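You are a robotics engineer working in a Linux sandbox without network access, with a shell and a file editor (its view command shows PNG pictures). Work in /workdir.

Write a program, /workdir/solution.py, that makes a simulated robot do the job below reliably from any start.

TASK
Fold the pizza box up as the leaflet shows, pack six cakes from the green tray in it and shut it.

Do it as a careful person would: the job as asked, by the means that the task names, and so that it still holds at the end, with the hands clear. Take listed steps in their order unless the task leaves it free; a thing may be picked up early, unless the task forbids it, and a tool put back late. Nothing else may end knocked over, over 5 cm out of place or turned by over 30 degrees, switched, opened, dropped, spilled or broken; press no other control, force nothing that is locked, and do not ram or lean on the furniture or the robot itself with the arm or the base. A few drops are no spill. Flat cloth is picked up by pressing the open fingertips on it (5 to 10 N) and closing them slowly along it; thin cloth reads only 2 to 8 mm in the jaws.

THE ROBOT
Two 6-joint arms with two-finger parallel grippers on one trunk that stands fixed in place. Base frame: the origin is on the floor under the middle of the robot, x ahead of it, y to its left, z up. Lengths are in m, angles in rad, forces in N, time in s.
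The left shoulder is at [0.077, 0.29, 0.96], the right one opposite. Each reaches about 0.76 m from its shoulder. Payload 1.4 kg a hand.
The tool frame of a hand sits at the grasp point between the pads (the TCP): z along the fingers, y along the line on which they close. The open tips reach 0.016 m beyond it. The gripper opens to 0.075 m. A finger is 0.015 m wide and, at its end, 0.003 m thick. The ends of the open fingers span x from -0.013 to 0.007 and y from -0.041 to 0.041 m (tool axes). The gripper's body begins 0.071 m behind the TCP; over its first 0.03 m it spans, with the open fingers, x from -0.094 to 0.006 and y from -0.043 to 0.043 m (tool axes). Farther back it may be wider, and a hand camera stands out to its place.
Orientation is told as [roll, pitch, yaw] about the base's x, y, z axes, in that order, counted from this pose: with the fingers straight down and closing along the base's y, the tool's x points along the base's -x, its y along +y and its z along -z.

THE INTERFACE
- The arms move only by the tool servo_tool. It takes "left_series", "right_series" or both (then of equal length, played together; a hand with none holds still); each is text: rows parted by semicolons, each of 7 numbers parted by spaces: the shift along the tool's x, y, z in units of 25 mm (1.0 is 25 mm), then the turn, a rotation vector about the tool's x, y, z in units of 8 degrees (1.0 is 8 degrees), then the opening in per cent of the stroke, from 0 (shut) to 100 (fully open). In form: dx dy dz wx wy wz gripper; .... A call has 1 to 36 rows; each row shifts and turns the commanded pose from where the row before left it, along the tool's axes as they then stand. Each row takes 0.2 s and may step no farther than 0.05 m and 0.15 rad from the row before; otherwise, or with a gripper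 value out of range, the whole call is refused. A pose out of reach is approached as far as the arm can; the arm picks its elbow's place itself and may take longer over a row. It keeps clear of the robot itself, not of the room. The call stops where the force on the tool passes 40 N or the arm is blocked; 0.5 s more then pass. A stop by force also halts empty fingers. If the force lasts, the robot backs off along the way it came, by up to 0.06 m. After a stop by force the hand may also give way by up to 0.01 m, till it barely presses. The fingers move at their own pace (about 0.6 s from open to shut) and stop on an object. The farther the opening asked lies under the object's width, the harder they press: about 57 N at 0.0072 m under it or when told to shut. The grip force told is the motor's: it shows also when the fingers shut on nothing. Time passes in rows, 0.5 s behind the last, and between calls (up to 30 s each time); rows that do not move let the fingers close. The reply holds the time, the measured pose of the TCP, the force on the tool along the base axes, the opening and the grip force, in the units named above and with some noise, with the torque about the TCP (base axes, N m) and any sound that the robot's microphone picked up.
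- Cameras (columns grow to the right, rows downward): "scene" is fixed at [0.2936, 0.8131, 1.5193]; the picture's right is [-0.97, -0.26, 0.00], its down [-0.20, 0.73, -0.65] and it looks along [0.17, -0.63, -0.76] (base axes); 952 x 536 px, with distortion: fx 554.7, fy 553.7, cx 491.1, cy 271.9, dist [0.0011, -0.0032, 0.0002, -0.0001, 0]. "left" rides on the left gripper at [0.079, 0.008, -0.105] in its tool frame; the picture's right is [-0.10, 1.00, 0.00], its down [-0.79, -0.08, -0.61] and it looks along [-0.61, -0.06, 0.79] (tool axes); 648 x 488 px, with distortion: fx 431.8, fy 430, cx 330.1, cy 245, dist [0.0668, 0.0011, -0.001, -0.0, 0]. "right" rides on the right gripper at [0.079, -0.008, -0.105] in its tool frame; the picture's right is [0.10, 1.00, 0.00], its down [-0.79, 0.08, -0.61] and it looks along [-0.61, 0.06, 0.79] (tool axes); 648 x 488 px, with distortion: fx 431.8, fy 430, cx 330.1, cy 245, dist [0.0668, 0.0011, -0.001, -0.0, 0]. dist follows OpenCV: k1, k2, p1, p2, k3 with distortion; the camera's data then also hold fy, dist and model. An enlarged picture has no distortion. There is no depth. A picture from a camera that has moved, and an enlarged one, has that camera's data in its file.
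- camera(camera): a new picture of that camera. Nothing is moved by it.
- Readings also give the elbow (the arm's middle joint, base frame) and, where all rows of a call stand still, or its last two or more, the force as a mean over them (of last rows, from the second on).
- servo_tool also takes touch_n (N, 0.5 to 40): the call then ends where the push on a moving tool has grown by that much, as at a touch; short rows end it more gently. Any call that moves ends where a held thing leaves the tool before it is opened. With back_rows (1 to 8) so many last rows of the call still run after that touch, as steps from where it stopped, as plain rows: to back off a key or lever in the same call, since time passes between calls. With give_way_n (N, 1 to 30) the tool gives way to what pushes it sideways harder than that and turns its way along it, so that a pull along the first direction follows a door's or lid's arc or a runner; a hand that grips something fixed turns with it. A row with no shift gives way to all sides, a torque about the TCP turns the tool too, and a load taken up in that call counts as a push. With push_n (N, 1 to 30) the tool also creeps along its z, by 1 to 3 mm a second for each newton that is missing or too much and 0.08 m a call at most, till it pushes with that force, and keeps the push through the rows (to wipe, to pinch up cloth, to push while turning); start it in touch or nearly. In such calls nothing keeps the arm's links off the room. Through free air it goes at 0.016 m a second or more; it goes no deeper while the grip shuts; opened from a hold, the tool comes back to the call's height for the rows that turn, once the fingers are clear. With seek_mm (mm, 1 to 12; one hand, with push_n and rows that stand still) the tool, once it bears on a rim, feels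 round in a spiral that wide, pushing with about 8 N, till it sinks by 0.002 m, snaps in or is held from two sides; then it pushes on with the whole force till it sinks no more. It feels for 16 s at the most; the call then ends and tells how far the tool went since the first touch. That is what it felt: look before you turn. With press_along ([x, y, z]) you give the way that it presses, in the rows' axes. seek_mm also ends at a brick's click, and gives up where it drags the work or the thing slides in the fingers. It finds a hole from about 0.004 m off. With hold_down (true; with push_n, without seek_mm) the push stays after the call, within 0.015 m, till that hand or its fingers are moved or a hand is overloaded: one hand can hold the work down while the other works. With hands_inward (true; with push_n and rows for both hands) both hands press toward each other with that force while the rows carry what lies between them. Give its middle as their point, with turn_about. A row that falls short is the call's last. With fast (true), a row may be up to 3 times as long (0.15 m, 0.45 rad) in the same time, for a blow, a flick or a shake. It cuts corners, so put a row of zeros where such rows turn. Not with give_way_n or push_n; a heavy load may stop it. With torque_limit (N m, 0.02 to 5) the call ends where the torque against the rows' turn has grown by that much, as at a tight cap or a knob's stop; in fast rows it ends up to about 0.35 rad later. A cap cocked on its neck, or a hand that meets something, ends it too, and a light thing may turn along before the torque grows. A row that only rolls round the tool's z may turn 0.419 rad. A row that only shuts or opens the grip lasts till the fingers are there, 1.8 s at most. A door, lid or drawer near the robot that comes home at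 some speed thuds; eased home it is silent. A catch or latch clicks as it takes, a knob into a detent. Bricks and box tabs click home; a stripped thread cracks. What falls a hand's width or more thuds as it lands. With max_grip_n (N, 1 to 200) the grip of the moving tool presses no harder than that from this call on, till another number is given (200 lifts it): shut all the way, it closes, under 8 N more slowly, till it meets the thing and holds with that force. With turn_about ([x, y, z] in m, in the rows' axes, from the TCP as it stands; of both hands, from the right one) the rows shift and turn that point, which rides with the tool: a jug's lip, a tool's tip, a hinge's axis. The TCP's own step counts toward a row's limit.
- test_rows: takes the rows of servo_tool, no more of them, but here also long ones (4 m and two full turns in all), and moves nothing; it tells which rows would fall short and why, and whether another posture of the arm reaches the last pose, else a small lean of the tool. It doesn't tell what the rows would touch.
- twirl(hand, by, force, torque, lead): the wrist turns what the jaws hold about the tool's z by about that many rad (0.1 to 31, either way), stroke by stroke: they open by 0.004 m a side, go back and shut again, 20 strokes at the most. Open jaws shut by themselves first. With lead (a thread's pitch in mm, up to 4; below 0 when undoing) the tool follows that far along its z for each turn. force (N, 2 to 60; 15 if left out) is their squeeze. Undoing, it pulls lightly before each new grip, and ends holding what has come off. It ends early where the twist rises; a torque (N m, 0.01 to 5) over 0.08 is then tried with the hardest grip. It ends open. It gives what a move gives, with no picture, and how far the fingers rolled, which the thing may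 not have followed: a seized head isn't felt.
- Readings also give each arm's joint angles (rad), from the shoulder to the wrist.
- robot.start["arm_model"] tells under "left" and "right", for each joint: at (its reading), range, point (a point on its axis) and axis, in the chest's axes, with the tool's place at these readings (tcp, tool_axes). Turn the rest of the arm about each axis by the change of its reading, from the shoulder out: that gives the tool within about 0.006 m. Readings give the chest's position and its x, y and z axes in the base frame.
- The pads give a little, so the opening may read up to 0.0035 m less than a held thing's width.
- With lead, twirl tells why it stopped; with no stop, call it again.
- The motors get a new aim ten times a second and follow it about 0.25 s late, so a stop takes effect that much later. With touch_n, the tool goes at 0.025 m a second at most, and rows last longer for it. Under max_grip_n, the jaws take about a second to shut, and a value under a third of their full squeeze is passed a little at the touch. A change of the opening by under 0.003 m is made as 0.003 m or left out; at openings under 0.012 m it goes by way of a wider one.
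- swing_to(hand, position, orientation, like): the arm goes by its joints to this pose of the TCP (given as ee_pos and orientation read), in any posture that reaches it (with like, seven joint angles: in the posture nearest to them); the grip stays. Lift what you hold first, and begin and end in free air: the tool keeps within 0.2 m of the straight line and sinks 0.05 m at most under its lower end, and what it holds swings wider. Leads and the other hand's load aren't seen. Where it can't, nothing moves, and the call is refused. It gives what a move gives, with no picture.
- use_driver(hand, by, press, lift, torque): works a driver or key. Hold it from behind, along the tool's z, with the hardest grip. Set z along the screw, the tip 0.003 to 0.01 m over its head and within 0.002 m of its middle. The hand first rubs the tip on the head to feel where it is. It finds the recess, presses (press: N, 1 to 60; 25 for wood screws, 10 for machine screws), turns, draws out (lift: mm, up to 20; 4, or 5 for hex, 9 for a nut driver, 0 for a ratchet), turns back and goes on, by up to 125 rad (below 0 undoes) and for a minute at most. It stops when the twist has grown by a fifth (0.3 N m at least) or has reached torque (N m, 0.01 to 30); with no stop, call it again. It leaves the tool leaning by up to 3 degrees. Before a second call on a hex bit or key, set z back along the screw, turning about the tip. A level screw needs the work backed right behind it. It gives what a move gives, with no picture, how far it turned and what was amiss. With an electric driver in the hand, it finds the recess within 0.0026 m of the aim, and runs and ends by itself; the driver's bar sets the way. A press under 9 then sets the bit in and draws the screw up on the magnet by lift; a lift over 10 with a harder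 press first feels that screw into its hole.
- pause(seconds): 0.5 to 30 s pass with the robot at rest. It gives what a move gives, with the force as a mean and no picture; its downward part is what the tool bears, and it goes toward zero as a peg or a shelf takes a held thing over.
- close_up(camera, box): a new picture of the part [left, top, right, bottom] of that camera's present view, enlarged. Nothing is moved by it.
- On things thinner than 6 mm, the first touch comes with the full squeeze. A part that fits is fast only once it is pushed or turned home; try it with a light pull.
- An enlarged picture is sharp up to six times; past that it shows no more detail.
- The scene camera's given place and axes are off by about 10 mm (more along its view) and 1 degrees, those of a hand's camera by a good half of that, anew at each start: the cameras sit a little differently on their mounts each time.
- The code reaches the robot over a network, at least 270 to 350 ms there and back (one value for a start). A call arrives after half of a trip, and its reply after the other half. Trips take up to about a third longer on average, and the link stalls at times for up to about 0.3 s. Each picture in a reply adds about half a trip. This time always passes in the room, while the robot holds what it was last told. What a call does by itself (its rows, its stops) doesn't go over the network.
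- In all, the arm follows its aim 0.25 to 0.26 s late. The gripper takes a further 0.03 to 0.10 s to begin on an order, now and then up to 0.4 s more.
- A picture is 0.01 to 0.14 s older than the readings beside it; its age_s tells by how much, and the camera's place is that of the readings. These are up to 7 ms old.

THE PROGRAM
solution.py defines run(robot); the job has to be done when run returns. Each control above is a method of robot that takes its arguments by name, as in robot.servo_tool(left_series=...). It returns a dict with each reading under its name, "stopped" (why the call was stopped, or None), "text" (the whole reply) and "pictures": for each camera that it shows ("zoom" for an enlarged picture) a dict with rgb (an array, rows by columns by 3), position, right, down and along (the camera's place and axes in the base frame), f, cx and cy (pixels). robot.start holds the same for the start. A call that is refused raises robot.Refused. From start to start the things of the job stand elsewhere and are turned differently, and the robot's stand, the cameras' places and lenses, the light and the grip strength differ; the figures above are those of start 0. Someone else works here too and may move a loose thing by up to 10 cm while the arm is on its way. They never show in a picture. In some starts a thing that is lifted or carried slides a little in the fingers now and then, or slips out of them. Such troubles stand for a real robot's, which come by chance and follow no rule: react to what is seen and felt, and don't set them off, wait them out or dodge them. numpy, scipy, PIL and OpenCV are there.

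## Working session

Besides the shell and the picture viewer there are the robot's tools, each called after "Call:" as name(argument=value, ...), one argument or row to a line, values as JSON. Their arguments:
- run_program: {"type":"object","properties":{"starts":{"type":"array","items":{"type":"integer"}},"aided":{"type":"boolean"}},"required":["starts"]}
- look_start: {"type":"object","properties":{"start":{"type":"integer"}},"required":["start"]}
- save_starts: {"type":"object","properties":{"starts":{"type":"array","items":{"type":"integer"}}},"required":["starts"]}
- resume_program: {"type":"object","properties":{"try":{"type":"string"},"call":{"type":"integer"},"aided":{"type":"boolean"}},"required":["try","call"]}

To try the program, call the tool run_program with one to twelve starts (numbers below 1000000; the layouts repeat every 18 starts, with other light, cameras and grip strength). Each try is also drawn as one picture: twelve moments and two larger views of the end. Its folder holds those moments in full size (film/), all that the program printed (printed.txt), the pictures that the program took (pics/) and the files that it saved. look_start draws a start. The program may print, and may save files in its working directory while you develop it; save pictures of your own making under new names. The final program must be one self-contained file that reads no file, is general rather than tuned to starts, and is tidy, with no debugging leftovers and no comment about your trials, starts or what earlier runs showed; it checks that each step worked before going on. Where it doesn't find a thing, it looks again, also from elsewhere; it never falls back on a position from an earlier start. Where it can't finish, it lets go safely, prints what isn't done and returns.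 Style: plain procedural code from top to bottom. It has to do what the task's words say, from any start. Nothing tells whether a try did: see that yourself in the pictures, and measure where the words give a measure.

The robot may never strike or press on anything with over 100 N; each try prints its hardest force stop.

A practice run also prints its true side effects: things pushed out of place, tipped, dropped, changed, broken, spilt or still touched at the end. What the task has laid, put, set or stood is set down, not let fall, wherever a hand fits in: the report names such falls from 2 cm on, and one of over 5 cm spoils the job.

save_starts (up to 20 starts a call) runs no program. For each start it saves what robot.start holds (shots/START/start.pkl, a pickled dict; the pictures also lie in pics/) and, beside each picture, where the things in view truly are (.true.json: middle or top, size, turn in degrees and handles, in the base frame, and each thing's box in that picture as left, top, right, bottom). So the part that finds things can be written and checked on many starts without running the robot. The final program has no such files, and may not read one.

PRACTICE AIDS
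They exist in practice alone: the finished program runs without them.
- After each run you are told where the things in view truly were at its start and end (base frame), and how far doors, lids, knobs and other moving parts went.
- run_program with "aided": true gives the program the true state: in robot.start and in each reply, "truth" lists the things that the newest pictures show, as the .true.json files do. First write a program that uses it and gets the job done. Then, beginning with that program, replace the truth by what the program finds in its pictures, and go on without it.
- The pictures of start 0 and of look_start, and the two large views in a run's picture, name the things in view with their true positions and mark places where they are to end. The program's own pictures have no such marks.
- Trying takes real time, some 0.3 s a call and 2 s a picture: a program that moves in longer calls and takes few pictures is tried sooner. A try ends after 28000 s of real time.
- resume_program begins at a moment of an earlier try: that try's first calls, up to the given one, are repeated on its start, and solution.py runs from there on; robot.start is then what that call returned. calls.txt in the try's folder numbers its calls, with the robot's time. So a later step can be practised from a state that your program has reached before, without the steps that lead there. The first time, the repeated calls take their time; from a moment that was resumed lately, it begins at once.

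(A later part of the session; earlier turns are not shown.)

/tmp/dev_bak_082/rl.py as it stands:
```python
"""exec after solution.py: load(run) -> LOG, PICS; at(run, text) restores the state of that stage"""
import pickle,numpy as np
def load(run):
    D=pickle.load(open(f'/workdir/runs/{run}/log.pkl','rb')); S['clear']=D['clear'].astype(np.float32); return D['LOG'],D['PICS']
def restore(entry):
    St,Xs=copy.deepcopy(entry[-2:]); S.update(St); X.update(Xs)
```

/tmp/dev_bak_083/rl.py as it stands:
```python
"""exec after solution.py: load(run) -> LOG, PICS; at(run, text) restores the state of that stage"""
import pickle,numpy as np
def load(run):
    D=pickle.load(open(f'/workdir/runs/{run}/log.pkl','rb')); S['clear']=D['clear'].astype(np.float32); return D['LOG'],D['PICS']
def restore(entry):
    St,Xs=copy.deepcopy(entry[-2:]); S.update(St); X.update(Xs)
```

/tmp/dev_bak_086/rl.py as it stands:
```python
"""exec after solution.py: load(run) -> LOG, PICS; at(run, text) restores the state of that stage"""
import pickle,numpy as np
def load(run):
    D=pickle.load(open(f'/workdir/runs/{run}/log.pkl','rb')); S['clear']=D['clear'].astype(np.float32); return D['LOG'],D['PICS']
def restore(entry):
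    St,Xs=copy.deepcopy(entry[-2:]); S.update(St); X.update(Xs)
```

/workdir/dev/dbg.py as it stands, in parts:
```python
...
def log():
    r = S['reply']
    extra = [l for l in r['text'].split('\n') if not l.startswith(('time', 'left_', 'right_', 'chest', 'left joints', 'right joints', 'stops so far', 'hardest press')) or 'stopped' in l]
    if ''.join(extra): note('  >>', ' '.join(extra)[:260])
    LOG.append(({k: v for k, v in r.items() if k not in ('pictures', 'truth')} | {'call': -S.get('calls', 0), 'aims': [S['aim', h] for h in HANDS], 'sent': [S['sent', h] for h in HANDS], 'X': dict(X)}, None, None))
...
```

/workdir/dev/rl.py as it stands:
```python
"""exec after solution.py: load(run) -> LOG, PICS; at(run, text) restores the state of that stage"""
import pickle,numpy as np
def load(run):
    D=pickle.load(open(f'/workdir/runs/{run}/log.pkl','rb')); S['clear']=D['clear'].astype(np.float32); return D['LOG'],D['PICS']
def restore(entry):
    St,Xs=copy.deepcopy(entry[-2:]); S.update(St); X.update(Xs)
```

Call:
run_program(
  starts=[108,109,110,112,113,116,117,119,120,122,123,125],
  aided=true,
)

```text
start 108: the program ran to its end; ended at 1953 s after 654 calls; force stops 0; side effects: none; picture: runs/089_start108/film.png
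truly, at the start (base frame, m): pizza box middle [0.414, 0.237, 0.741], turned -29.0 degrees; cake middle [0.389, -0.087, 0.758], turned 24.0 degrees; pizza box inside top [0.415, 0.238, 0.743], turned -29.0 degrees; cake middle [0.421, -0.158, 0.758], turned 24.0 degrees; cake middle [0.526, -0.197, 0.758], turned 24.0 degrees; cake middle [0.462, -0.054, 0.758], turned 24.0 degrees; cake middle [0.494, -0.125, 0.758], turned 24.0 degrees; cake middle [0.453, -0.229, 0.758], turned 24.0 degrees; pizza box wall top middle [0.347, 0.118, 0.741], turned to -0.0 degrees (shut 90.0, open 0.0); pizza box inner wall middle [0.334, 0.093, 0.741], turned to -0.0 degrees (shut 90.0, open 0.0); pizza box front wall middle [0.362, 0.143, 0.741], turned to -0.0 degrees (shut 90.0, open 0.0); pizza box left front ear middle [0.25, 0.205, 0.741], turned to -0.0 degrees (shut 90.0, open 0.0); pizza box right front ear middle [0.472, 0.081, 0.741], turned to -0.0 degrees (shut 90.0, open 0.0); pizza box left side middle [0.303, 0.299, 0.741], turned to 0.0 degrees (shut 90.0, open 0.0); pizza box right side middle [0.525, 0.175, 0.741], turned to 0.0 degrees (shut 90.0, open 0.0); pizza box back wall middle [0.466, 0.33, 0.741], turned to -0.0 degrees (shut 90.0, open 0.0)
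truly, at the end (base frame, m): green tray middle [0.457, -0.142, 0.747], turned 24.0 degrees; pizza box back wall middle [0.421, 0.2, 0.767], turned to 87.6 degrees (shut 90.0, open 0.0)
truly, parts that move: pizza box wall top turns from 90 (shut) to 0 (open) degrees: -0 at the start, -0.5 to 98.4 on the way, 86.5 at the end; pizza box inner wall turns from 90 (shut) to 0 (open) degrees: -0 at the start, -0.2 to 108.9 on the way, 92.7 at the end; pizza box front wall turns from 90 (shut) to 0 (open) degrees: -0 at the start, -5.1 to 90.6 on the way, 89.4 at the end; pizza box left front ear turns from 90 (shut) to 0 (open) degrees: -0 at the start, -74.6 to 139.8 on the way, 89.6 at the end; pizza box right front ear turns from 90 (shut) to 0 (open) degrees: -0 at the start, -43.5 to 137.2 on the way, 89.6 at the end; pizza box left side turns from 90 (shut) to 0 (open) degrees: 0 at the start, 0 to 159.6 on the way, 90.6 at the end; pizza box right side turns from 90 (shut) to 0 (open) degrees: 0 at the start, 0 to 150.5 on the way, 89.5 at the end; pizza box back wall turns from 90 (shut) to 0 (open) degrees: -0 at the start, -1.8 to 90.5 on the way, 87.6 at the end
The box is folded, packed and shut.
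[] 0

start 109: the program ran to its end; ended at 1909 s after 686 calls; force stops 0; side effects: none; picture: runs/089_start109/film.png
truly, at the start (base frame, m): pizza box middle [0.507, 0.235, 0.741], turned 19.0 degrees; cake middle [0.546, -0.131, 0.758], turned -91.0 degrees; pizza box inside top [0.506, 0.236, 0.743], turned 19.0 degrees; cake middle [0.623, -0.212, 0.758], turned -91.0 degrees; cake middle [0.467, -0.21, 0.758], turned -91.0 degrees; cake middle [0.624, -0.132, 0.758], turned -91.0 degrees; cake middle [0.468, -0.13, 0.758], turned -91.0 degrees; cake middle [0.545, -0.211, 0.758], turned -91.0 degrees; pizza box left front ear middle [0.423, 0.091, 0.741], turned to -0.0 degrees (shut 90.0, open 0.0); pizza box left side middle [0.387, 0.192, 0.741], turned to 0.0 degrees (shut 90.0, open 0.0); pizza box left back ear middle [0.351, 0.293, 0.741], turned to 0.0 degrees (shut 90.0, open 0.0); pizza box front wall middle [0.542, 0.133, 0.741], turned to -0.0 degrees (shut 90.0, open 0.0); pizza box wall top middle [0.552, 0.106, 0.741], turned to -0.0 degrees (shut 90.0, open 0.0); pizza box inner wall middle [0.561, 0.079, 0.741], turned to -0.0 degrees (shut 90.0, open 0.0); pizza box back wall middle [0.471, 0.336, 0.741], turned to -0.0 degrees (shut 90.0, open 0.0); pizza box left lid wing middle [0.326, 0.396, 0.741], turned to 0.0 degrees (shut 90.0, open 0.0)
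truly, at the end (base frame, m): pizza box left back ear middle [0.344, 0.175, 0.767], turned to 89.5 degrees (shut 90.0, open 0.0); pizza box back wall middle [0.416, 0.188, 0.767], turned to 87.6 degrees (shut 90.0, open 0.0); green tray middle [0.545, -0.171, 0.747], turned -90.0 degrees
truly, parts that move: pizza box left front ear turns from 90 (shut) to 0 (open) degrees: -0 at the start, -75.4 to 139.5 on the way, 89.6 at the end; pizza box left side turns from 90 (shut) to 0 (open) degrees: 0 at the start, -0.1 to 159.9 on the way, 90.3 at the end; pizza box left back ear turns from 90 (shut) to 0 (open) degrees: 0 at the start, -75.4 to 154.5 on the way, 89.5 at the end; pizza box front wall turns from 90 (shut) to 0 (open) degrees: -0 at the start, -4.3 to 90.6 on the way, 89.5 at the end; pizza box wall top turns from 90 (shut) to 0 (open) degrees: -0 at the start, -0.1 to 97.6 on the way, 80.1 at the end; pizza box inner wall turns from 90 (shut) to 0 (open) degrees: -0 at the start, -0 to 109.4 on the way, 98.9 at the end; pizza box back wall turns from 90 (shut) to 0 (open) degrees: -0 at the start, -1.7 to 90.5 on the way, 87.6 at the end; pizza box left lid wing turns from 90 (shut) to 0 (open) degrees: 0 at the start, -0.7 to 154.4 on the way, 91.5 at the end
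The box is folded, packed and shut.
[] 0

start 110: the program ran to its end; ended at 1974 s after 656 calls; force stops 0; side effects: none; picture: runs/089_start110/film.png
truly, at the start (base frame, m): pizza box middle [0.396, 0.123, 0.741], turned 17.0 degrees; cake middle [0.274, -0.218, 0.758], turned -146.0 degrees; pizza box inside top [0.395, 0.125, 0.743], turned 17.0 degrees; cake middle [0.384, -0.237, 0.758], turned -146.0 degrees; cake middle [0.34, -0.173, 0.758], turned -146.0 degrees; cake middle [0.318, -0.282, 0.758], turned -146.0 degrees; cake middle [0.428, -0.301, 0.758], turned -146.0 degrees; cake middle [0.362, -0.346, 0.758], turned -146.0 degrees; pizza box left front ear middle [0.306, -0.017, 0.741], turned to -0.0 degrees (shut 90.0, open 0.0); pizza box left side middle [0.274, 0.086, 0.741], turned to 0.0 degrees (shut 90.0, open 0.0); green tray middle [0.351, -0.259, 0.747], turned -146.0 degrees; pizza box front wall middle [0.427, 0.021, 0.741], turned to -0.0 degrees (shut 90.0, open 0.0); pizza box wall top middle [0.436, -0.007, 0.741], turned to -0.0 degrees (shut 90.0, open 0.0); pizza box inner wall middle [0.444, -0.034, 0.741], turned to -0.0 degrees (shut 90.0, open 0.0); pizza box left back ear middle [0.243, 0.188, 0.741], turned to 0.0 degrees (shut 90.0, open 0.0); pizza box back wall middle [0.364, 0.226, 0.741], turned to -0.0 degrees (shut 90.0, open 0.0)
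truly, at the end (base frame, m): green tray middle [0.351, -0.259, 0.747], turned -146.0 degrees; pizza box back wall middle [0.397, 0.202, 0.767], turned to 87.6 degrees (shut 90.0, open 0.0); pizza box left lid wing middle [0.303, 0.121, 0.771], turned to 91.4 degrees (shut 90.0, open 0.0); pizza box left side middle [0.298, 0.116, 0.767], turned to 90.0 degrees (shut 90.0, open 0.0)
truly, parts that move: pizza box left front ear turns from 90 (shut) to 0 (open) degrees: -0 at the start, -75.3 to 139.4 on the way, 89.6 at the end; pizza box left side turns from 90 (shut) to 0 (open) degrees: 0 at the start, 0 to 159.9 on the way, 90 at the end; pizza box front wall turns from 90 (shut) to 0 (open) degrees: -0 at the start, -5.5 to 90.6 on the way, 89.6 at the end; pizza box wall top turns from 90 (shut) to 0 (open) degrees: -0 at the start, -0.4 to 97.6 on the way, 78.6 at the end; pizza box inner wall turns from 90 (shut) to 0 (open) degrees: -0 at the start, -0.1 to 111.4 on the way, 100.4 at the end; pizza box left back ear turns from 90 (shut) to 0 (open) degrees: 0 at the start, -75.2 to 152.1 on the way, 89.5 at the end; pizza box back wall turns from 90 (shut) to 0 (open) degrees: -0 at the start, -1.7 to 90.5 on the way, 87.6 at the end; pizza box right side turns from 90 (shut) to 0 (open) degrees: 0 at the start, -0.1 to 159.1 on the way, 89.5 at the end
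A step has failed: the finger has slid up off the back wall.
The box is folded, packed and shut.
['TROUBLE the finger has slid up off the back wall', 'AGAIN the lid is not shut'] 2

start 112: the program ran to its end; ended at 1810 s after 621 calls; force stops 0; side effects: none; picture: runs/089_start112/film.png
truly, at the start (base frame, m): pizza box middle [0.489, 0.273, 0.741], turned -5.0 degrees; cake middle [0.54, -0.038, 0.758], turned -58.0 degrees; pizza box inside top [0.489, 0.274, 0.743], turned -5.0 degrees; cake middle [0.449, -0.188, 0.758], turned -58.0 degrees; cake middle [0.582, -0.107, 0.758], turned -58.0 degrees; cake middle [0.473, -0.079, 0.758], turned -58.0 degrees; cake middle [0.515, -0.147, 0.758], turned -58.0 degrees; cake middle [0.407, -0.12, 0.758], turned -58.0 degrees; pizza box left front ear middle [0.352, 0.177, 0.741], turned to -0.0 degrees (shut 90.0, open 0.0); pizza box left side middle [0.362, 0.284, 0.741], turned to 0.0 degrees (shut 90.0, open 0.0); pizza box wall top middle [0.476, 0.137, 0.741], turned to -0.0 degrees (shut 90.0, open 0.0); pizza box inner wall middle [0.474, 0.109, 0.741], turned to -0.0 degrees (shut 90.0, open 0.0); pizza box front wall middle [0.479, 0.166, 0.741], turned to -0.0 degrees (shut 90.0, open 0.0); pizza box left back ear middle [0.372, 0.391, 0.741], turned to 0.0 degrees (shut 90.0, open 0.0); pizza box right front ear middle [0.605, 0.154, 0.741], turned to -0.0 degrees (shut 90.0, open 0.0); pizza box back wall middle [0.498, 0.38, 0.741], turned to -0.0 degrees (shut 90.0, open 0.0)
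truly, at the end (base frame, m): pizza box back wall middle [0.4, 0.218, 0.767], turned to 87.6 degrees (shut 90.0, open 0.0); pizza box left lid wing middle [0.306, 0.137, 0.77], turned to 91.6 degrees (shut 90.0, open 0.0); pizza box left side middle [0.302, 0.132, 0.767], turned to 90.8 degrees (shut 90.0, open 0.0); pizza box lid middle [0.402, 0.143, 0.79], turned to 94.1 degrees (shut 90.0, open 0.0); green tray middle [0.494, -0.113, 0.747], turned -58.0 degrees
truly, parts that move: pizza box left front ear turns from 90 (shut) to 0 (open) degrees: -0 at the start, -75.8 to 139 on the way, 89.6 at the end; pizza box left side turns from 90 (shut) to 0 (open) degrees: 0 at the start, -0.1 to 160 on the way, 90.8 at the end; pizza box wall top turns from 90 (shut) to 0 (open) degrees: -0 at the start, -0.5 to 98.1 on the way, 81 at the end; pizza box inner wall turns from 90 (shut) to 0 (open) degrees: -0 at the start, -0 to 110.3 on the way, 98.1 at the end; pizza box front wall turns from 90 (shut) to 0 (open) degrees: -0 at the start, -7.9 to 90.6 on the way, 89.5 at the end; pizza box left back ear turns from 90 (shut) to 0 (open) degrees: 0 at the start, -75.8 to 155.6 on the way, 89.5 at the end; pizza box right front ear turns from 90 (shut) to 0 (open) degrees: -0 at the start, -72.9 to 133.7 on the way, 89.6 at the end; pizza box back wall turns from 90 (shut) to 0 (open) degrees: -0 at the start, -1.7 to 90.5 on the way, 87.6 at the end
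The box is folded, packed and shut.
[] 0

start 113: the program ran to its end; ended at 1883 s after 636 calls; force stops 0; side effects: none; picture: runs/089_start113/film.png
truly, at the start (base frame, m): pizza box middle [0.493, 0.153, 0.741], turned 8.0 degrees; cake middle [0.525, -0.312, 0.758], turned 1.0 degrees; pizza box inside top [0.493, 0.155, 0.743], turned 8.0 degrees; cake middle [0.524, -0.234, 0.758], turned 1.0 degrees; cake middle [0.445, -0.313, 0.758], turned 1.0 degrees; cake middle [0.443, -0.157, 0.758], turned 1.0 degrees; cake middle [0.523, -0.156, 0.758], turned 1.0 degrees; cake middle [0.444, -0.235, 0.758], turned 1.0 degrees; pizza box left front ear middle [0.383, 0.029, 0.741], turned to -0.0 degrees (shut 90.0, open 0.0); pizza box left side middle [0.367, 0.135, 0.741], turned to 0.0 degrees (shut 90.0, open 0.0); pizza box left back ear middle [0.352, 0.241, 0.741], turned to 0.0 degrees (shut 90.0, open 0.0); green tray middle [0.484, -0.235, 0.747], turned 1.0 degrees; pizza box front wall middle [0.508, 0.047, 0.741], turned to -0.0 degrees (shut 90.0, open 0.0); pizza box wall top middle [0.512, 0.018, 0.741], turned to -0.0 degrees (shut 90.0, open 0.0); pizza box inner wall middle [0.516, -0.01, 0.741], turned to -0.0 degrees (shut 90.0, open 0.0); pizza box back wall middle [0.478, 0.259, 0.741], turned to -0.0 degrees (shut 90.0, open 0.0)
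truly, at the end (base frame, m): green tray middle [0.484, -0.235, 0.747], turned 1.0 degrees; pizza box left back ear middle [0.335, 0.187, 0.767], turned to 89.5 degrees (shut 90.0, open 0.0); pizza box back wall middle [0.406, 0.202, 0.767], turned to 87.6 degrees (shut 90.0, open 0.0)
truly, parts that move: pizza box left front ear turns from 90 (shut) to 0 (open) degrees: -0 at the start, -72.5 to 139.7 on the way, 89.6 at the end; pizza box left side turns from 90 (shut) to 0 (open) degrees: 0 at the start, -0.1 to 159 on the way, 90 at the end; pizza box left back ear turns from 90 (shut) to 0 (open) degrees: 0 at the start, -72.5 to 156.3 on the way, 89.5 at the end; pizza box front wall turns from 90 (shut) to 0 (open) degrees: -0 at the start, -3.1 to 90.6 on the way, 89.5 at the end; pizza box wall top turns from 90 (shut) to 0 (open) degrees: -0 at the start, -0 to 98.4 on the way, 81.9 at the end; pizza box inner wall turns from 90 (shut) to 0 (open) degrees: -0 at the start, -0 to 109 on the way, 97.3 at the end; pizza box back wall turns from 90 (shut) to 0 (open) degrees: -0 at the start, -1.8 to 90.5 on the way, 87.6 at the end; pizza box right front ear turns from 90 (shut) to 0 (open) degrees: -0 at the start, -25.8 to 131.8 on the way, 89.6 at the end
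The box is folded, packed and shut.
['AGAIN 4 of the cakes are not packed'] 1

start 116: the program ran to its end; ended at 1926 s after 662 calls; force stops 0; side effects: none; picture: runs/089_start116/film.png
truly, at the start (base frame, m): pizza box middle [0.434, 0.252, 0.741], turned 27.0 degrees; cake middle [0.398, -0.003, 0.758], turned 121.0 degrees; pizza box inside top [0.433, 0.254, 0.743], turned 27.0 degrees; cake middle [0.264, -0.083, 0.758], turned 121.0 degrees; cake middle [0.372, -0.112, 0.758], turned 121.0 degrees; cake middle [0.439, -0.071, 0.758], turned 121.0 degrees; cake middle [0.331, -0.043, 0.758], turned 121.0 degrees; cake middle [0.305, -0.152, 0.758], turned 121.0 degrees; pizza box left front ear middle [0.369, 0.099, 0.741], turned to -0.0 degrees (shut 90.0, open 0.0); pizza box left side middle [0.32, 0.195, 0.741], turned to 0.0 degrees (shut 90.0, open 0.0); pizza box front wall middle [0.482, 0.156, 0.741], turned to -0.0 degrees (shut 90.0, open 0.0); pizza box wall top middle [0.495, 0.13, 0.741], turned to -0.0 degrees (shut 90.0, open 0.0); pizza box left back ear middle [0.273, 0.291, 0.741], turned to 0.0 degrees (shut 90.0, open 0.0); pizza box inner wall middle [0.508, 0.105, 0.741], turned to -0.0 degrees (shut 90.0, open 0.0); green tray middle [0.352, -0.077, 0.747], turned 121.0 degrees; pizza box back wall middle [0.386, 0.348, 0.741], turned to -0.0 degrees (shut 90.0, open 0.0)
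truly, at the end (base frame, m): pizza box middle [0.428, 0.169, 0.741], turned -7.0 degrees; pizza box left back ear middle [0.365, 0.256, 0.767], turned to 89.5 degrees (shut 90.0, open 0.0); pizza box back wall middle [0.438, 0.251, 0.767], turned to 87.6 degrees (shut 90.0, open 0.0); pizza box left lid wing middle [0.332, 0.185, 0.771], turned to 90.2 degrees (shut 90.0, open 0.0); pizza box left side middle [0.327, 0.181, 0.767], turned to 89.8 degrees (shut 90.0, open 0.0); green tray middle [0.346, -0.079, 0.747], turned 123.0 degrees; pizza box lid middle [0.429, 0.176, 0.79], turned to 93.9 degrees (shut 90.0, open 0.0)
truly, parts that move: pizza box left front ear turns from 90 (shut) to 0 (open) degrees: -0 at the start, -68.5 to 138.8 on the way, 89.6 at the end; pizza box left side turns from 90 (shut) to 0 (open) degrees: 0 at the start, 0 to 159.1 on the way, 89.8 at the end; pizza box front wall turns from 90 (shut) to 0 (open) degrees: -0 at the start, -6.2 to 90.5 on the way, 89.5 at the end; pizza box wall top turns from 90 (shut) to 0 (open) degrees: -0 at the start, -0.5 to 98.6 on the way, 81.7 at the end; pizza box left back ear turns from 90 (shut) to 0 (open) degrees: 0 at the start, -41.4 to 154.2 on the way, 89.5 at the end; pizza box inner wall turns from 90 (shut) to 0 (open) degrees: -0 at the start, -0 to 109.2 on the way, 97.4 at the end; pizza box back wall turns from 90 (shut) to 0 (open) degrees: -0 at the start, -1.8 to 90.5 on the way, 87.6 at the end; pizza box right side turns from 90 (shut) to 0 (open) degrees: 0 at the start, 0 to 158.8 on the way, 89.5 at the end
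A step has failed: the cake has been moved.
The box is folded, packed and shut.
['TROUBLE the cake has been moved', 'AGAIN 4 of the cakes are not packed'] 2

start 117: the program ran to its end; ended at 1862 s after 626 calls; force stops 0; side effects: none; picture: runs/089_start117/film.png
truly, at the start (base frame, m): pizza box middle [0.457, 0.042, 0.741], turned -20.0 degrees; cake middle [0.406, -0.223, 0.758], turned -116.0 degrees; pizza box inside top [0.458, 0.044, 0.743], turned -20.0 degrees; cake middle [0.547, -0.29, 0.758], turned -116.0 degrees; cake middle [0.442, -0.329, 0.758], turned -116.0 degrees; cake middle [0.513, -0.363, 0.758], turned -116.0 degrees; cake middle [0.477, -0.257, 0.758], turned -116.0 degrees; cake middle [0.372, -0.295, 0.758], turned -116.0 degrees; pizza box left front ear middle [0.3, -0.014, 0.741], turned to -0.0 degrees (shut 90.0, open 0.0); pizza box left side middle [0.338, 0.086, 0.741], turned to 0.0 degrees (shut 90.0, open 0.0); pizza box front wall middle [0.42, -0.059, 0.741], turned to -0.0 degrees (shut 90.0, open 0.0); pizza box wall top middle [0.409, -0.086, 0.741], turned to -0.0 degrees (shut 90.0, open 0.0); pizza box inner wall middle [0.4, -0.112, 0.741], turned to -0.0 degrees (shut 90.0, open 0.0); green tray middle [0.459, -0.293, 0.747], turned -116.0 degrees; pizza box left back ear middle [0.375, 0.186, 0.741], turned to 0.0 degrees (shut 90.0, open 0.0); pizza box back wall middle [0.494, 0.143, 0.741], turned to -0.0 degrees (shut 90.0, open 0.0)
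truly, at the end (base frame, m): pizza box middle [0.411, 0.114, 0.741], turned 8.0 degrees; green tray middle [0.459, -0.293, 0.747], turned -116.0 degrees; pizza box left back ear middle [0.328, 0.182, 0.767], turned to 89.5 degrees (shut 90.0, open 0.0); pizza box back wall middle [0.4, 0.196, 0.767], turned to 87.6 degrees (shut 90.0, open 0.0)
truly, parts that move: pizza box left front ear turns from 90 (shut) to 0 (open) degrees: -0 at the start, -75.4 to 139.6 on the way, 89.6 at the end; pizza box left side turns from 90 (shut) to 0 (open) degrees: 0 at the start, 0 to 159.9 on the way, 90.3 at the end; pizza box front wall turns from 90 (shut) to 0 (open) degrees: -0 at the start, -6.1 to 90.6 on the way, 89.4 at the end; pizza box wall top turns from 90 (shut) to 0 (open) degrees: -0 at the start, -0.5 to 98.2 on the way, 88.6 at the end; pizza box inner wall turns from 90 (shut) to 0 (open) degrees: -0 at the start, -0.1 to 109.9 on the way, 90.6 at the end; pizza box left back ear turns from 90 (shut) to 0 (open) degrees: 0 at the start, -42.9 to 155.8 on the way, 89.5 at the end; pizza box back wall turns from 90 (shut) to 0 (open) degrees: -0 at the start, -1.7 to 90.5 on the way, 87.6 at the end; pizza box right side turns from 90 (shut) to 0 (open) degrees: 0 at the start, 0 to 159.1 on the way, 89.4 at the end
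The box is folded, packed and shut.
[] 0

start 119: the program ran to its end; ended at 1808 s after 618 calls; force stops 0; side effects: none; picture: runs/089_start119/film.png
truly, at the start (base frame, m): pizza box middle [0.358, 0.257, 0.741], turned -18.0 degrees; cake middle [0.365, -0.071, 0.758], turned -70.0 degrees; pizza box inside top [0.359, 0.259, 0.743], turned -18.0 degrees; cake middle [0.318, -0.173, 0.758], turned -70.0 degrees; cake middle [0.291, -0.098, 0.758], turned -70.0 degrees; cake middle [0.438, -0.045, 0.758], turned -70.0 degrees; cake middle [0.465, -0.12, 0.758], turned -70.0 degrees; cake middle [0.392, -0.146, 0.758], turned -70.0 degrees; pizza box front wall middle [0.324, 0.156, 0.741], turned to -0.0 degrees (shut 90.0, open 0.0); pizza box wall top middle [0.315, 0.128, 0.741], turned to -0.0 degrees (shut 90.0, open 0.0); pizza box inner wall middle [0.306, 0.101, 0.741], turned to -0.0 degrees (shut 90.0, open 0.0); pizza box right front ear middle [0.445, 0.115, 0.741], turned to -0.0 degrees (shut 90.0, open 0.0); green tray middle [0.378, -0.109, 0.747], turned -70.0 degrees; pizza box right side middle [0.479, 0.217, 0.741], turned to 0.0 degrees (shut 90.0, open 0.0); pizza box left front ear middle [0.204, 0.196, 0.741], turned to -0.0 degrees (shut 90.0, open 0.0); pizza box left side middle [0.238, 0.298, 0.741], turned to 0.0 degrees (shut 90.0, open 0.0)
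truly, at the end (base frame, m): green tray middle [0.378, -0.109, 0.747], turned -70.0 degrees; pizza box back wall middle [0.407, 0.207, 0.767], turned to 87.7 degrees (shut 90.0, open 0.0)
truly, parts that move: pizza box front wall turns from 90 (shut) to 0 (open) degrees: -0 at the start, -5.3 to 90.5 on the way, 89.5 at the end; pizza box wall top turns from 90 (shut) to 0 (open) degrees: -0 at the start, -0.3 to 98 on the way, 84.9 at the end; pizza box inner wall turns from 90 (shut) to 0 (open) degrees: -0 at the start, -0.1 to 109.9 on the way, 94.2 at the end; pizza box right front ear turns from 90 (shut) to 0 (open) degrees: -0 at the start, -69.6 to 139.4 on the way, 89.6 at the end; pizza box right side turns from 90 (shut) to 0 (open) degrees: 0 at the start, 0 to 158.2 on the way, 89.7 at the end; pizza box left front ear turns from 90 (shut) to 0 (open) degrees: -0 at the start, -75.6 to 139.2 on the way, 89.6 at the end; pizza box left side turns from 90 (shut) to 0 (open) degrees: 0 at the start, 0 to 160 on the way, 90.6 at the end; pizza box left back ear turns from 90 (shut) to 0 (open) degrees: 0 at the start, -54.1 to 154.9 on the way, 89.5 at the end
The box is folded, packed and shut.
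[] 0

start 120: the program ran to its end; ended at 1936 s after 647 calls; force stops 1, the hardest at 40 N; side effects: rice cake4 broken; picture: runs/089_start120/film.png
truly, at the start (base frame, m): pizza box middle [0.39, 0.241, 0.741], turned -6.0 degrees; cake middle [0.362, -0.163, 0.758], turned 41.0 degrees; pizza box inside top [0.391, 0.242, 0.743], turned -6.0 degrees; cake middle [0.423, -0.11, 0.758], turned 41.0 degrees; cake middle [0.525, -0.228, 0.758], turned 41.0 degrees; cake middle [0.464, -0.281, 0.758], turned 41.0 degrees; cake middle [0.474, -0.169, 0.758], turned 41.0 degrees; cake middle [0.413, -0.222, 0.758], turned 41.0 degrees; pizza box wall top middle [0.375, 0.105, 0.741], turned to -0.0 degrees (shut 90.0, open 0.0); pizza box inner wall middle [0.372, 0.077, 0.741], turned to -0.0 degrees (shut 90.0, open 0.0); pizza box front wall middle [0.378, 0.134, 0.741], turned to -0.0 degrees (shut 90.0, open 0.0); pizza box left front ear middle [0.252, 0.148, 0.741], turned to -0.0 degrees (shut 90.0, open 0.0); pizza box left side middle [0.264, 0.255, 0.741], turned to 0.0 degrees (shut 90.0, open 0.0); pizza box right front ear middle [0.504, 0.12, 0.741], turned to -0.0 degrees (shut 90.0, open 0.0); pizza box right side middle [0.517, 0.227, 0.741], turned to 0.0 degrees (shut 90.0, open 0.0); pizza box back wall middle [0.402, 0.347, 0.741], turned to -0.0 degrees (shut 90.0, open 0.0)
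truly, at the end (base frame, m): pizza box middle [0.414, 0.11, 0.741], turned 6.0 degrees; green tray middle [0.444, -0.195, 0.747], turned 41.0 degrees; pizza box back wall middle [0.405, 0.192, 0.767], turned to 87.5 degrees (shut 90.0, open 0.0)
truly, parts that move: pizza box wall top turns from 90 (shut) to 0 (open) degrees: -0 at the start, -0.3 to 97.9 on the way, 77 at the end; pizza box inner wall turns from 90 (shut) to 0 (open) degrees: -0 at the start, -0 to 109.6 on the way, 102 at the end; pizza box front wall turns from 90 (shut) to 0 (open) degrees: -0 at the start, -5.8 to 90.6 on the way, 89.6 at the end; pizza box left front ear turns from 90 (shut) to 0 (open) degrees: -0 at the start, -76.3 to 139 on the way, 89.6 at the end; pizza box left side turns from 90 (shut) to 0 (open) degrees: 0 at the start, 0 to 160.2 on the way, 91 at the end; pizza box right front ear turns from 90 (shut) to 0 (open) degrees: -0 at the start, -68.4 to 135.6 on the way, 89.6 at the end; pizza box right side turns from 90 (shut) to 0 (open) degrees: 0 at the start, 0 to 157.8 on the way, 89.3 at the end; pizza box back wall turns from 90 (shut) to 0 (open) degrees: -0 at the start, -1.7 to 90.5 on the way, 87.5 at the end
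A step has failed: the cake has slipped out.
A step has failed: the cake has been moved.
A step has failed: the cake is not where it was.
The box is folded, packed and shut.
['TROUBLE the cake has slipped out', 'AGAIN 4 of the cakes are not packed', 'TROUBLE the cake has been moved', 'AGAIN 1 of the cakes are not packed', 'TROUBLE the cake is not where it was', 'AGAIN 1 of the cakes are not packed'] 6

start 122: the program ran to its end; ended at 2132 s after 706 calls; force stops 0; side effects: none; picture: runs/089_start122/film.png
truly, at the start (base frame, m): pizza box middle [0.398, 0.276, 0.741], turned -9.0 degrees; cake middle [0.426, -0.203, 0.758], turned 89.0 degrees; pizza box inside top [0.398, 0.277, 0.743], turned -9.0 degrees; cake middle [0.504, -0.205, 0.758], turned 89.0 degrees; cake middle [0.428, -0.123, 0.758], turned 89.0 degrees; cake middle [0.35, -0.121, 0.758], turned 89.0 degrees; cake middle [0.348, -0.201, 0.758], turned 89.0 degrees; cake middle [0.506, -0.125, 0.758], turned 89.0 degrees; pizza box front wall middle [0.381, 0.17, 0.741], turned to -0.0 degrees (shut 90.0, open 0.0); pizza box wall top middle [0.376, 0.141, 0.741], turned to -0.0 degrees (shut 90.0, open 0.0); pizza box inner wall middle [0.371, 0.113, 0.741], turned to -0.0 degrees (shut 90.0, open 0.0); pizza box left front ear middle [0.255, 0.19, 0.741], turned to -0.0 degrees (shut 90.0, open 0.0); pizza box left side middle [0.273, 0.296, 0.741], turned to 0.0 degrees (shut 90.0, open 0.0); pizza box right front ear middle [0.506, 0.149, 0.741], turned to -0.0 degrees (shut 90.0, open 0.0); pizza box right side middle [0.524, 0.255, 0.741], turned to 0.0 degrees (shut 90.0, open 0.0); green tray middle [0.427, -0.163, 0.747], turned 89.0 degrees
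truly, at the end (base frame, m): pizza box middle [0.418, 0.108, 0.741], turned 7.0 degrees; green tray middle [0.427, -0.163, 0.747], turned 89.0 degrees; pizza box left back ear middle [0.336, 0.177, 0.767], turned to 89.5 degrees (shut 90.0, open 0.0); pizza box back wall middle [0.407, 0.19, 0.767], turned to 87.6 degrees (shut 90.0, open 0.0)
truly, parts that move: pizza box front wall turns from 90 (shut) to 0 (open) degrees: -0 at the start, -4.7 to 90.6 on the way, 89.5 at the end; pizza box wall top turns from 90 (shut) to 0 (open) degrees: -0 at the start, -0.6 to 97.9 on the way, 93.2 at the end; pizza box inner wall turns from 90 (shut) to 0 (open) degrees: -0 at the start, -0.5 to 109.7 on the way, 86 at the end; pizza box left front ear turns from 90 (shut) to 0 (open) degrees: -0 at the start, -68.3 to 139.6 on the way, 89.6 at the end; pizza box left side turns from 90 (shut) to 0 (open) degrees: 0 at the start, 0 to 158.9 on the way, 90.8 at the end; pizza box right front ear turns from 90 (shut) to 0 (open) degrees: -0 at the start, -74.2 to 136 on the way, 89.6 at the end; pizza box right side turns from 90 (shut) to 0 (open) degrees: 0 at the start, 0 to 159.5 on the way, 89.7 at the end; pizza box left back ear turns from 90 (shut) to 0 (open) degrees: 0 at the start, -41.1 to 156.4 on the way, 89.5 at the end
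The box is folded, packed and shut.
[] 0

start 123: the program ran to its end; ended at 2331 s after 794 calls; force stops 0; side effects: none; picture: runs/089_start123/film.png
truly, at the start (base frame, m): pizza box middle [0.48, 0.308, 0.741], turned 8.0 degrees; cake middle [0.551, -0.14, 0.758], turned -9.0 degrees; pizza box inside top [0.48, 0.31, 0.743], turned 8.0 degrees; cake middle [0.563, -0.063, 0.758], turned -9.0 degrees; cake middle [0.472, -0.128, 0.758], turned -9.0 degrees; cake middle [0.576, 0.014, 0.758], turned -9.0 degrees; cake middle [0.497, 0.026, 0.758], turned -9.0 degrees; pizza box left side middle [0.354, 0.289, 0.741], turned to 0.0 degrees (shut 90.0, open 0.0); pizza box left front ear middle [0.37, 0.183, 0.741], turned to -0.0 degrees (shut 90.0, open 0.0); pizza box left back ear middle [0.339, 0.395, 0.741], turned to 0.0 degrees (shut 90.0, open 0.0); pizza box front wall middle [0.496, 0.202, 0.741], turned to -0.0 degrees (shut 90.0, open 0.0); pizza box wall top middle [0.5, 0.173, 0.741], turned to -0.0 degrees (shut 90.0, open 0.0); pizza box inner wall middle [0.504, 0.145, 0.741], turned to -0.0 degrees (shut 90.0, open 0.0); pizza box back wall middle [0.464, 0.414, 0.741], turned to -0.0 degrees (shut 90.0, open 0.0); pizza box left lid wing middle [0.334, 0.501, 0.741], turned to 0.0 degrees (shut 90.0, open 0.0); pizza box right side middle [0.606, 0.327, 0.741], turned to 0.0 degrees (shut 90.0, open 0.0)
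truly, at the end (base frame, m): pizza box back wall middle [0.381, 0.258, 0.767], turned to 87.6 degrees (shut 90.0, open 0.0); pizza box left lid wing middle [0.296, 0.167, 0.77], turned to 91.7 degrees (shut 90.0, open 0.0); pizza box lid middle [0.391, 0.183, 0.79], turned to 94.5 degrees (shut 90.0, open 0.0); pizza box left side middle [0.292, 0.162, 0.767], turned to 90.9 degrees (shut 90.0, open 0.0)
truly, parts that move: pizza box left side turns from 90 (shut) to 0 (open) degrees: 0 at the start, 0 to 146.5 on the way, 90.9 at the end; pizza box left front ear turns from 90 (shut) to 0 (open) degrees: -0 at the start, -13.5 to 139.6 on the way, 89.6 at the end; pizza box left back ear turns from 90 (shut) to 0 (open) degrees: 0 at the start, -27.9 to 154.6 on the way, 89.5 at the end; pizza box front wall turns from 90 (shut) to 0 (open) degrees: -0 at the start, -5.7 to 90.7 on the way, 89.4 at the end; pizza box wall top turns from 90 (shut) to 0 (open) degrees: -0 at the start, -0.2 to 98.6 on the way, 88.1 at the end; pizza box inner wall turns from 90 (shut) to 0 (open) degrees: -0 at the start, -0 to 109.8 on the way, 91.1 at the end; pizza box back wall turns from 90 (shut) to 0 (open) degrees: -0 at the start, -1.8 to 90.5 on the way, 87.6 at the end; pizza box left lid wing turns from 90 (shut) to 0 (open) degrees: 0 at the start, 0 to 155 on the way, 91.7 at the end
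A step has failed: the far front ear is not in the fingers.
A step has failed: stopped in row 3 (left hand): the held thing left the tool; the commanded pose is now the measured one.
A step has failed: the lid flap is not in the fingers.
A step has failed: the lid flap is not in the fingers.
A step has failed: the lid flap has landed on the front wall.
The box is folded, packed and shut.
['TROUBLE the far front ear is not in the fingers', 'AGAIN the far front ear is not folded', 'TROUBLE stopped in row 3 (left hand): the held thing left th', 'AGAIN 5 of the cakes are not packed', 'TROUBLE the lid flap is not in the fingers', 'AGAIN the lid is not shut', 'TROUBLE the lid flap is not in the fingers', 'AGAIN the lid is not shut'] 10

start 125: the program ran to its end; ended at 2142 s after 686 calls; force stops 0; side effects: none; picture: runs/089_start125/film.png
truly, at the start (base frame, m): pizza box middle [0.348, 0.176, 0.741], turned -9.0 degrees; cake middle [0.471, -0.21, 0.758], turned 103.0 degrees; pizza box inside top [0.348, 0.177, 0.743], turned -9.0 degrees; cake middle [0.453, -0.132, 0.758], turned 103.0 degrees; cake middle [0.318, -0.245, 0.758], turned 103.0 degrees; cake middle [0.394, -0.228, 0.758], turned 103.0 degrees; cake middle [0.301, -0.167, 0.758], turned 103.0 degrees; cake middle [0.377, -0.15, 0.758], turned 103.0 degrees; pizza box inner wall middle [0.323, 0.013, 0.741], turned to -0.0 degrees (shut 90.0, open 0.0); pizza box wall top middle [0.327, 0.041, 0.741], turned to -0.0 degrees (shut 90.0, open 0.0); pizza box front wall middle [0.332, 0.07, 0.741], turned to -0.0 degrees (shut 90.0, open 0.0); pizza box left front ear middle [0.206, 0.089, 0.741], turned to -0.0 degrees (shut 90.0, open 0.0); pizza box left side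 middle [0.222, 0.195, 0.741], turned to 0.0 degrees (shut 90.0, open 0.0); pizza box right front ear middle [0.457, 0.05, 0.741], turned to -0.0 degrees (shut 90.0, open 0.0); green tray middle [0.386, -0.189, 0.747], turned 103.0 degrees; pizza box right side middle [0.474, 0.156, 0.741], turned to 0.0 degrees (shut 90.0, open 0.0)
truly, at the end (base frame, m): green tray middle [0.386, -0.189, 0.747], turned 103.0 degrees; pizza box left back ear middle [0.329, 0.191, 0.767], turned to 89.5 degrees (shut 90.0, open 0.0); pizza box back wall middle [0.4, 0.205, 0.767], turned to 87.6 degrees (shut 90.0, open 0.0)
truly, parts that move: pizza box inner wall turns from 90 (shut) to 0 (open) degrees: -0 at the start, -0.1 to 109.6 on the way, 93.4 at the end; pizza box wall top turns from 90 (shut) to 0 (open) degrees: -0 at the start, -0.3 to 98.3 on the way, 85.8 at the end; pizza box front wall turns from 90 (shut) to 0 (open) degrees: -0 at the start, -4.4 to 90.5 on the way, 89.5 at the end; pizza box left front ear turns from 90 (shut) to 0 (open) degrees: -0 at the start, -75.5 to 138.4 on the way, 89.6 at the end; pizza box left side turns from 90 (shut) to 0 (open) degrees: 0 at the start, 0 to 159.9 on the way, 90.2 at the end; pizza box right front ear turns from 90 (shut) to 0 (open) degrees: -0 at the start, -78.8 to 140.6 on the way, 89.6 at the end; pizza box right side turns from 90 (shut) to 0 (open) degrees: 0 at the start, 0 to 161 on the way, 89.6 at the end; pizza box back wall turns from 90 (shut) to 0 (open) degrees: -0 at the start, -2.2 to 90.5 on the way, 87.6 at the end
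The box is folded, packed and shut.
['AGAIN the far side is not folded', 'AGAIN the far side is not folded', 'AGAIN the far side is not folded'] 3
```

```bash
cd /workdir; sed -n '/cakes are not packed try 0/,/lid is not shut/p' runs/089_start120/dbg.txt | grep -v "^  seen" | cut -c1-190 | sed -n '15,75p'; grep -h ">>.*40 N" runs/089_*/dbg.txt | cut -c1-100; ls runs/089_start120/film | tr '\n' ' '
```

```text
=== 4 of the cakes are not packed try 0 t=1591 call 509 real 1962 cpu 248
cake 0.612 right [ 474. -159.] 18 0 0
  cakes 2 of 6 [(5, -1), (4, -4)] in []
  close [array([-0., -1.])]
cake N2.5 t=1605  | [  30 -276   10] d[-2  0 -1] r[0 0 0] F[0 0 2] g41
  >> stopped in row 3 (right hand): the held thing left the tool; the commanded pose is now the measured one
TROUBLE the cake has slipped out
locate () [0.7  0.71]
  cakes 2 of 6 [(0, -1), (0, 0)] in [(6, 39), (59, 36)]
  cakes 4 of 6 [(6, -1), (4, 0), (6, -3), (3, -2)] in []
=== 4 of the cakes are not packed try 1 t=1647 call 531 real 2003 cpu 254
AGAIN 4 of the cakes are not packed
cake 0.609 right [ 417. -213.] 18 0 0
  cakes 4 of 6 [(6, 1), (2, 1), (5, -2), (2, -1)] in []
  close [array([-0., -0.])]
cake N2.5 t=1660  | [ -32 -321   12] d[1 1 0] r[0 0 0] F[ 0 -1  2] g41
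set N2.9 t=1669  | [-55  33  13] d[ 1 -1  2] r[0 0 0] F[ 0 -2  3] g41
  cakes 3 of 6 [(1, -2), (0, 0), (-1, 0)] in [(-54, 35), (6, 40), (58, 35)]
=== 3 of the cakes are not packed try 0 t=1673 call 544 real 2024 cpu 256
cake 0.603 right [ 474. -159.] 30 0 15
  cakes 2 of 6 [(3, -2), (3, -4)] in []
  close [array([-0., -0.])]
cake N1.7 t=1688  | [  29 -278   11] d[-3  0 -1] r[0 0 0] F[-1  0  2] g40
set N2.4 t=1696  | [ 57 -23  10] d[ 0  0 -1] r[0 0 0] F[0 0 2] g40
  cakes 4 of 6 [(3, -4), (5, -8), (0, -6), (1, -6)] in [(60, -24), (-51, 29), (6, 34), (59, 29)]
=== 2 of the cakes are not packed try 0 t=1700 call 557 real 2045 cpu 257
cake 0.611 right [ 526. -218.] 18 0 0
  cakes 1 of 6 [(5, -4)] in []
  close [array([-0., -1.])]
cake N4.0 t=1713  | [  75 -344    8] d[-2 -3 -4] r[ 0  0 -1] F[0 1 2] g38
set N4.3 t=1722  | [  0 -28   8] d[ 0 -3 -3] r[0 0 0] F[-3 -3  4] g38
  cakes 4 of 6 [(2, -2), (0, -1), (2, -4), (-1, -2)] in [(1, -24), (58, -19), (-53, 32), (58, 34)]
=== 1 of the cakes are not packed try 0 t=1726 call 570 real 2064 cpu 259
cake 0.613 right [ 468. -268.] 6 0 -90
  cakes 1 of 6 [(8, -3)] in []
  close []
TROUBLE the cake has been moved
=== 1 of the cakes are not packed try 1 t=1739 call 577 real 2074 cpu 260
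AGAIN 1 of the cakes are not packed
cake 0.613 right [ 470. -272.] 0 0 -90
  cakes 1 of 6 [(5, -5)] in []
TROUBLE the cake is not where it was
=== 1 of the cakes are not packed try 2 t=1747 call 582 real 2079 cpu 260
AGAIN 1 of the cakes are not packed
cake 0.617 right [ 474. -197.] 12 0 0
  cakes 1 of 6 [(6, -3)] in []
  close [array([-2.,  0.])]
cake N3.4 t=1759  | [  26 -311   13] d[0 0 1] r[0 0 0] F[0 0 2] g39
set N3.0 t=1768  | [-56 -27  13] d[ 1 -1  1] r[0 0 0] F[1 0 3] g39
  cakes 4 of 6 [(3, -2), (2, 0), (1, -2), (0, 0)] in [(-54, -25), (1, -23), (-54, 34), (5, 39)]
locate ('back wall', 'lid') [0.54 0.46 0.49 0.46]
=== the lid is not shut try 0 t=1784 call 600 real 2122 cpu 272
  >> stopped in row 1 (right hand): the force on the tool passed its limit at 40 N (the readings are
00_0s.png 01_47s.png 02_116s.png 03_168s.png 04_280s.png 05_420s.png 06_667s.png 07_935s.png 08_1187s.png 09_1404s.png 10_1730s.png 11_1936s.png 
```

```bash
cd /workdir && cat /tmp/calls.py; for s in 108 109 110 112 113 116 117 119 120 122 123 125; do echo -n "$s: "; grep -h "^cake N\|^set N" runs/089_start$s/dbg.txt | sed -E 's/^(c|s)[a-z]* N([0-9.]+).* g([0-9]+)$/\1\2@\3/' | tr '\n' ' '; echo; done
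```

```text
import glob,sys
exec(open('/workdir/solution.py').read()); exec(open('/workdir/dev/rl.py').read())
run,t0,t1=sys.argv[1],float(sys.argv[2]),float(sys.argv[3])
L,P=load(run)
for r,a,b in L:
    if 'sent' in r and t0<=r['time']<=t1:
        X.update(r['X']); s='%d t%.1f'%(-r['call'],r['time'])
        for i,h in enumerate(HANDS):
            m=read_pose(r,h); aim=r['aims'][i]
            if len(sys.argv)>4 and h not in sys.argv[4]: continue
            s+=' | sent%s read%s d%s F%s g%.0f'%(joints(h,*r['sent'][i])[0].round(2),np.delete(np.round(r[h+'_joint angles'],2),2),np.round((true_pose(h,*m)[0]-aim[0])*1000),np.round(r[h+'_wrist_force']),r[h+'_grip_width']*1000)
        print(s, (r['stopped'] or '')[11:60])
108: c4.0@39 s3.4@39 c3.7@38 s3.9@38 c4.1@39 s4.2@39 c4.4@39 s4.0@39 c4.6@38 s4.3@38 c3.8@38 s4.4@38 
109: c2.0@41 s6.5@37 c2.7@40 s2.3@40 c3.8@39 s3.7@39 c2.3@41 s5.1@37 c3.5@38 s4.2@38 c2.2@40 s2.1@40 
110: c4.4@38 s4.8@38 c2.5@41 s2.2@41 c2.6@40 s2.8@40 c3.7@38 s3.9@38 c3.7@38 s4.2@38 c2.3@40 s3.0@40 
112: c2.2@40 s2.3@40 c2.7@39 s3.0@39 c2.5@40 s1.9@40 c1.9@40 s2.2@40 c3.6@39 s3.9@39 c2.6@40 s2.3@40 
113: c3.5@38 s3.6@38 c2.0@41 s2.1@41 c2.0@40 s2.1@40 c3.3@39 s3.5@38 c1.9@40 s2.2@40 c3.2@39 s3.4@39 c3.2@39 s3.6@39 
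116: c2.2@40 s6.8@36 c4.1@38 s4.4@38 c3.5@38 s3.5@38 c1.7@40 s1.8@40 c3.6@38 s3.8@38 c3.2@38 s3.1@38 
117: c3.4@39 s3.0@39 c1.9@41 s1.5@41 c3.3@39 s3.1@39 c2.2@41 s1.5@41 c2.1@41 s2.7@41 c2.1@40 s2.5@40 
119: c4.1@38 s4.3@38 c3.0@39 s3.1@39 c3.2@39 s3.0@39 c2.0@41 s5.6@37 c2.0@41 s2.5@41 c2.4@40 s2.3@40 
120: c4.1@38 s3.9@38 c2.4@41 s8.0@31 c2.5@41 c2.5@41 s2.9@41 c1.7@40 s2.4@40 c4.0@38 s4.3@38 c3.4@39 s3.0@39 
122: c2.4@40 s1.3@40 c2.3@40 s5.6@37 c1.8@41 s2.3@41 c2.8@40 s2.5@40 c2.4@41 s2.3@41 c4.0@38 s2.8@38 
123: c2.1@41 s2.2@41 c2.4@40 c3.8@39 s3.3@39 c3.6@39 s3.3@39 c2.0@40 s1.4@40 c3.6@38 s3.0@38 c1.7@41 s1.6@41 
125: c3.2@39 s3.5@39 c4.2@38 s4.2@38 c3.4@39 s3.6@39 c3.4@39 s3.3@39 c4.1@38 s4.6@38 c4.1@39 s4.0@39 
```

```bash
cd /workdir && cat > /tmp/g3.py <<'E'
import glob,sys,pickle,re
for d in sorted(glob.glob('/workdir/runs/089_*')):
    L=pickle.load(open(d+'/log.pkl','rb'))['LOG']
    on=False; s=''; last=None; out=[]
    for r,a,b in L:
        if 'stage' in r:
            if s: out.append(s)
            s=''; on='cakes' in r['stage']; continue
        if on and 'sent' in r:
            for i,h in enumerate(('left','right')):
              if r['aims'][i][2]<0.045 and (s and s[0]==h[0] or not s and last and last[h+'_grip_width']>0.06 and r[h+'_grip_width']>0.02):
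                m=re.search(r'row (\d+)',r['stopped'] or '')
                s+=('' if s else h[0])+' |%s+%.1f %.1f/%.1f'%('L'+m[1] if m else '',r['time']-last['time'],r[h+'_grip_width']*1000,r[h+'_grip_force'])
            last=r
    for s in out:
        v=[float(g) for g,f in re.findall(r' ([\d.]+)/([\d.]+)',s)]
        if 'L' in s or max(v)-min(v)>0.6: print(d[-3:],s)
E
python3 /tmp/g3.py; grep -n "servo_tool" runs/089_start120/calls.txt | sed -n '470,474p' | cut -c1-200
```

```text
109 r |+4.0 40.7/2.0 |+1.4 40.7/2.0 |+3.8 40.7/1.9 |+2.8 40.7/2.8 |+1.8 40.7/2.7 |+2.9 36.8/6.5
109 r |+4.0 41.2/2.3 |+1.4 41.2/1.5 |+2.6 41.2/1.2 |+1.8 41.2/1.8 |+2.9 37.3/5.1
116 l |+4.0 40.3/2.2 |+1.5 40.3/2.0 |+3.6 40.3/2.1 |+1.8 40.3/2.0 |+2.7 36.0/6.8
119 r |+4.0 40.9/2.0 |+1.4 40.9/2.2 |+2.5 37.1/5.6 |+1.7 37.1/6.0 |+2.3 37.1/5.6
120 r |+4.1 40.6/2.4 |+2.0 35.1/17.8 |+3.1 31.2/7.1 |+1.9 31.2/7.7 |+2.2 31.2/8.0
120 r |+4.1 40.6/2.5 |L3+2.5 28.9/0.1 |+1.6 0.0/10.6 |+3.1 0.0/10.4 |+1.7 14.0/0.0 |+2.1 14.0/0.0 |+2.1 14.0/0.1
122 r |+4.1 40.3/2.3 |+1.5 40.3/2.9 |+2.8 37.1/5.4 |+1.9 37.1/5.7 |+2.3 37.1/5.6
123 l |+4.0 40.3/2.4 |L3+2.3 25.3/0.0 |+1.6 39.2/0.2 |+2.0 39.2/0.1 |+2.0 39.2/0.0 |+4.8 39.2/0.1 |+4.7 39.2/0.0 |+5.1 39.2/0.0
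623:623 1867.2 s servo_tool
624:624 1869.2 s servo_tool
625:625 1870.8 s servo_tool
626:626 1876.7 s servo_tool
628:628 1881.7 s servo_tool
```

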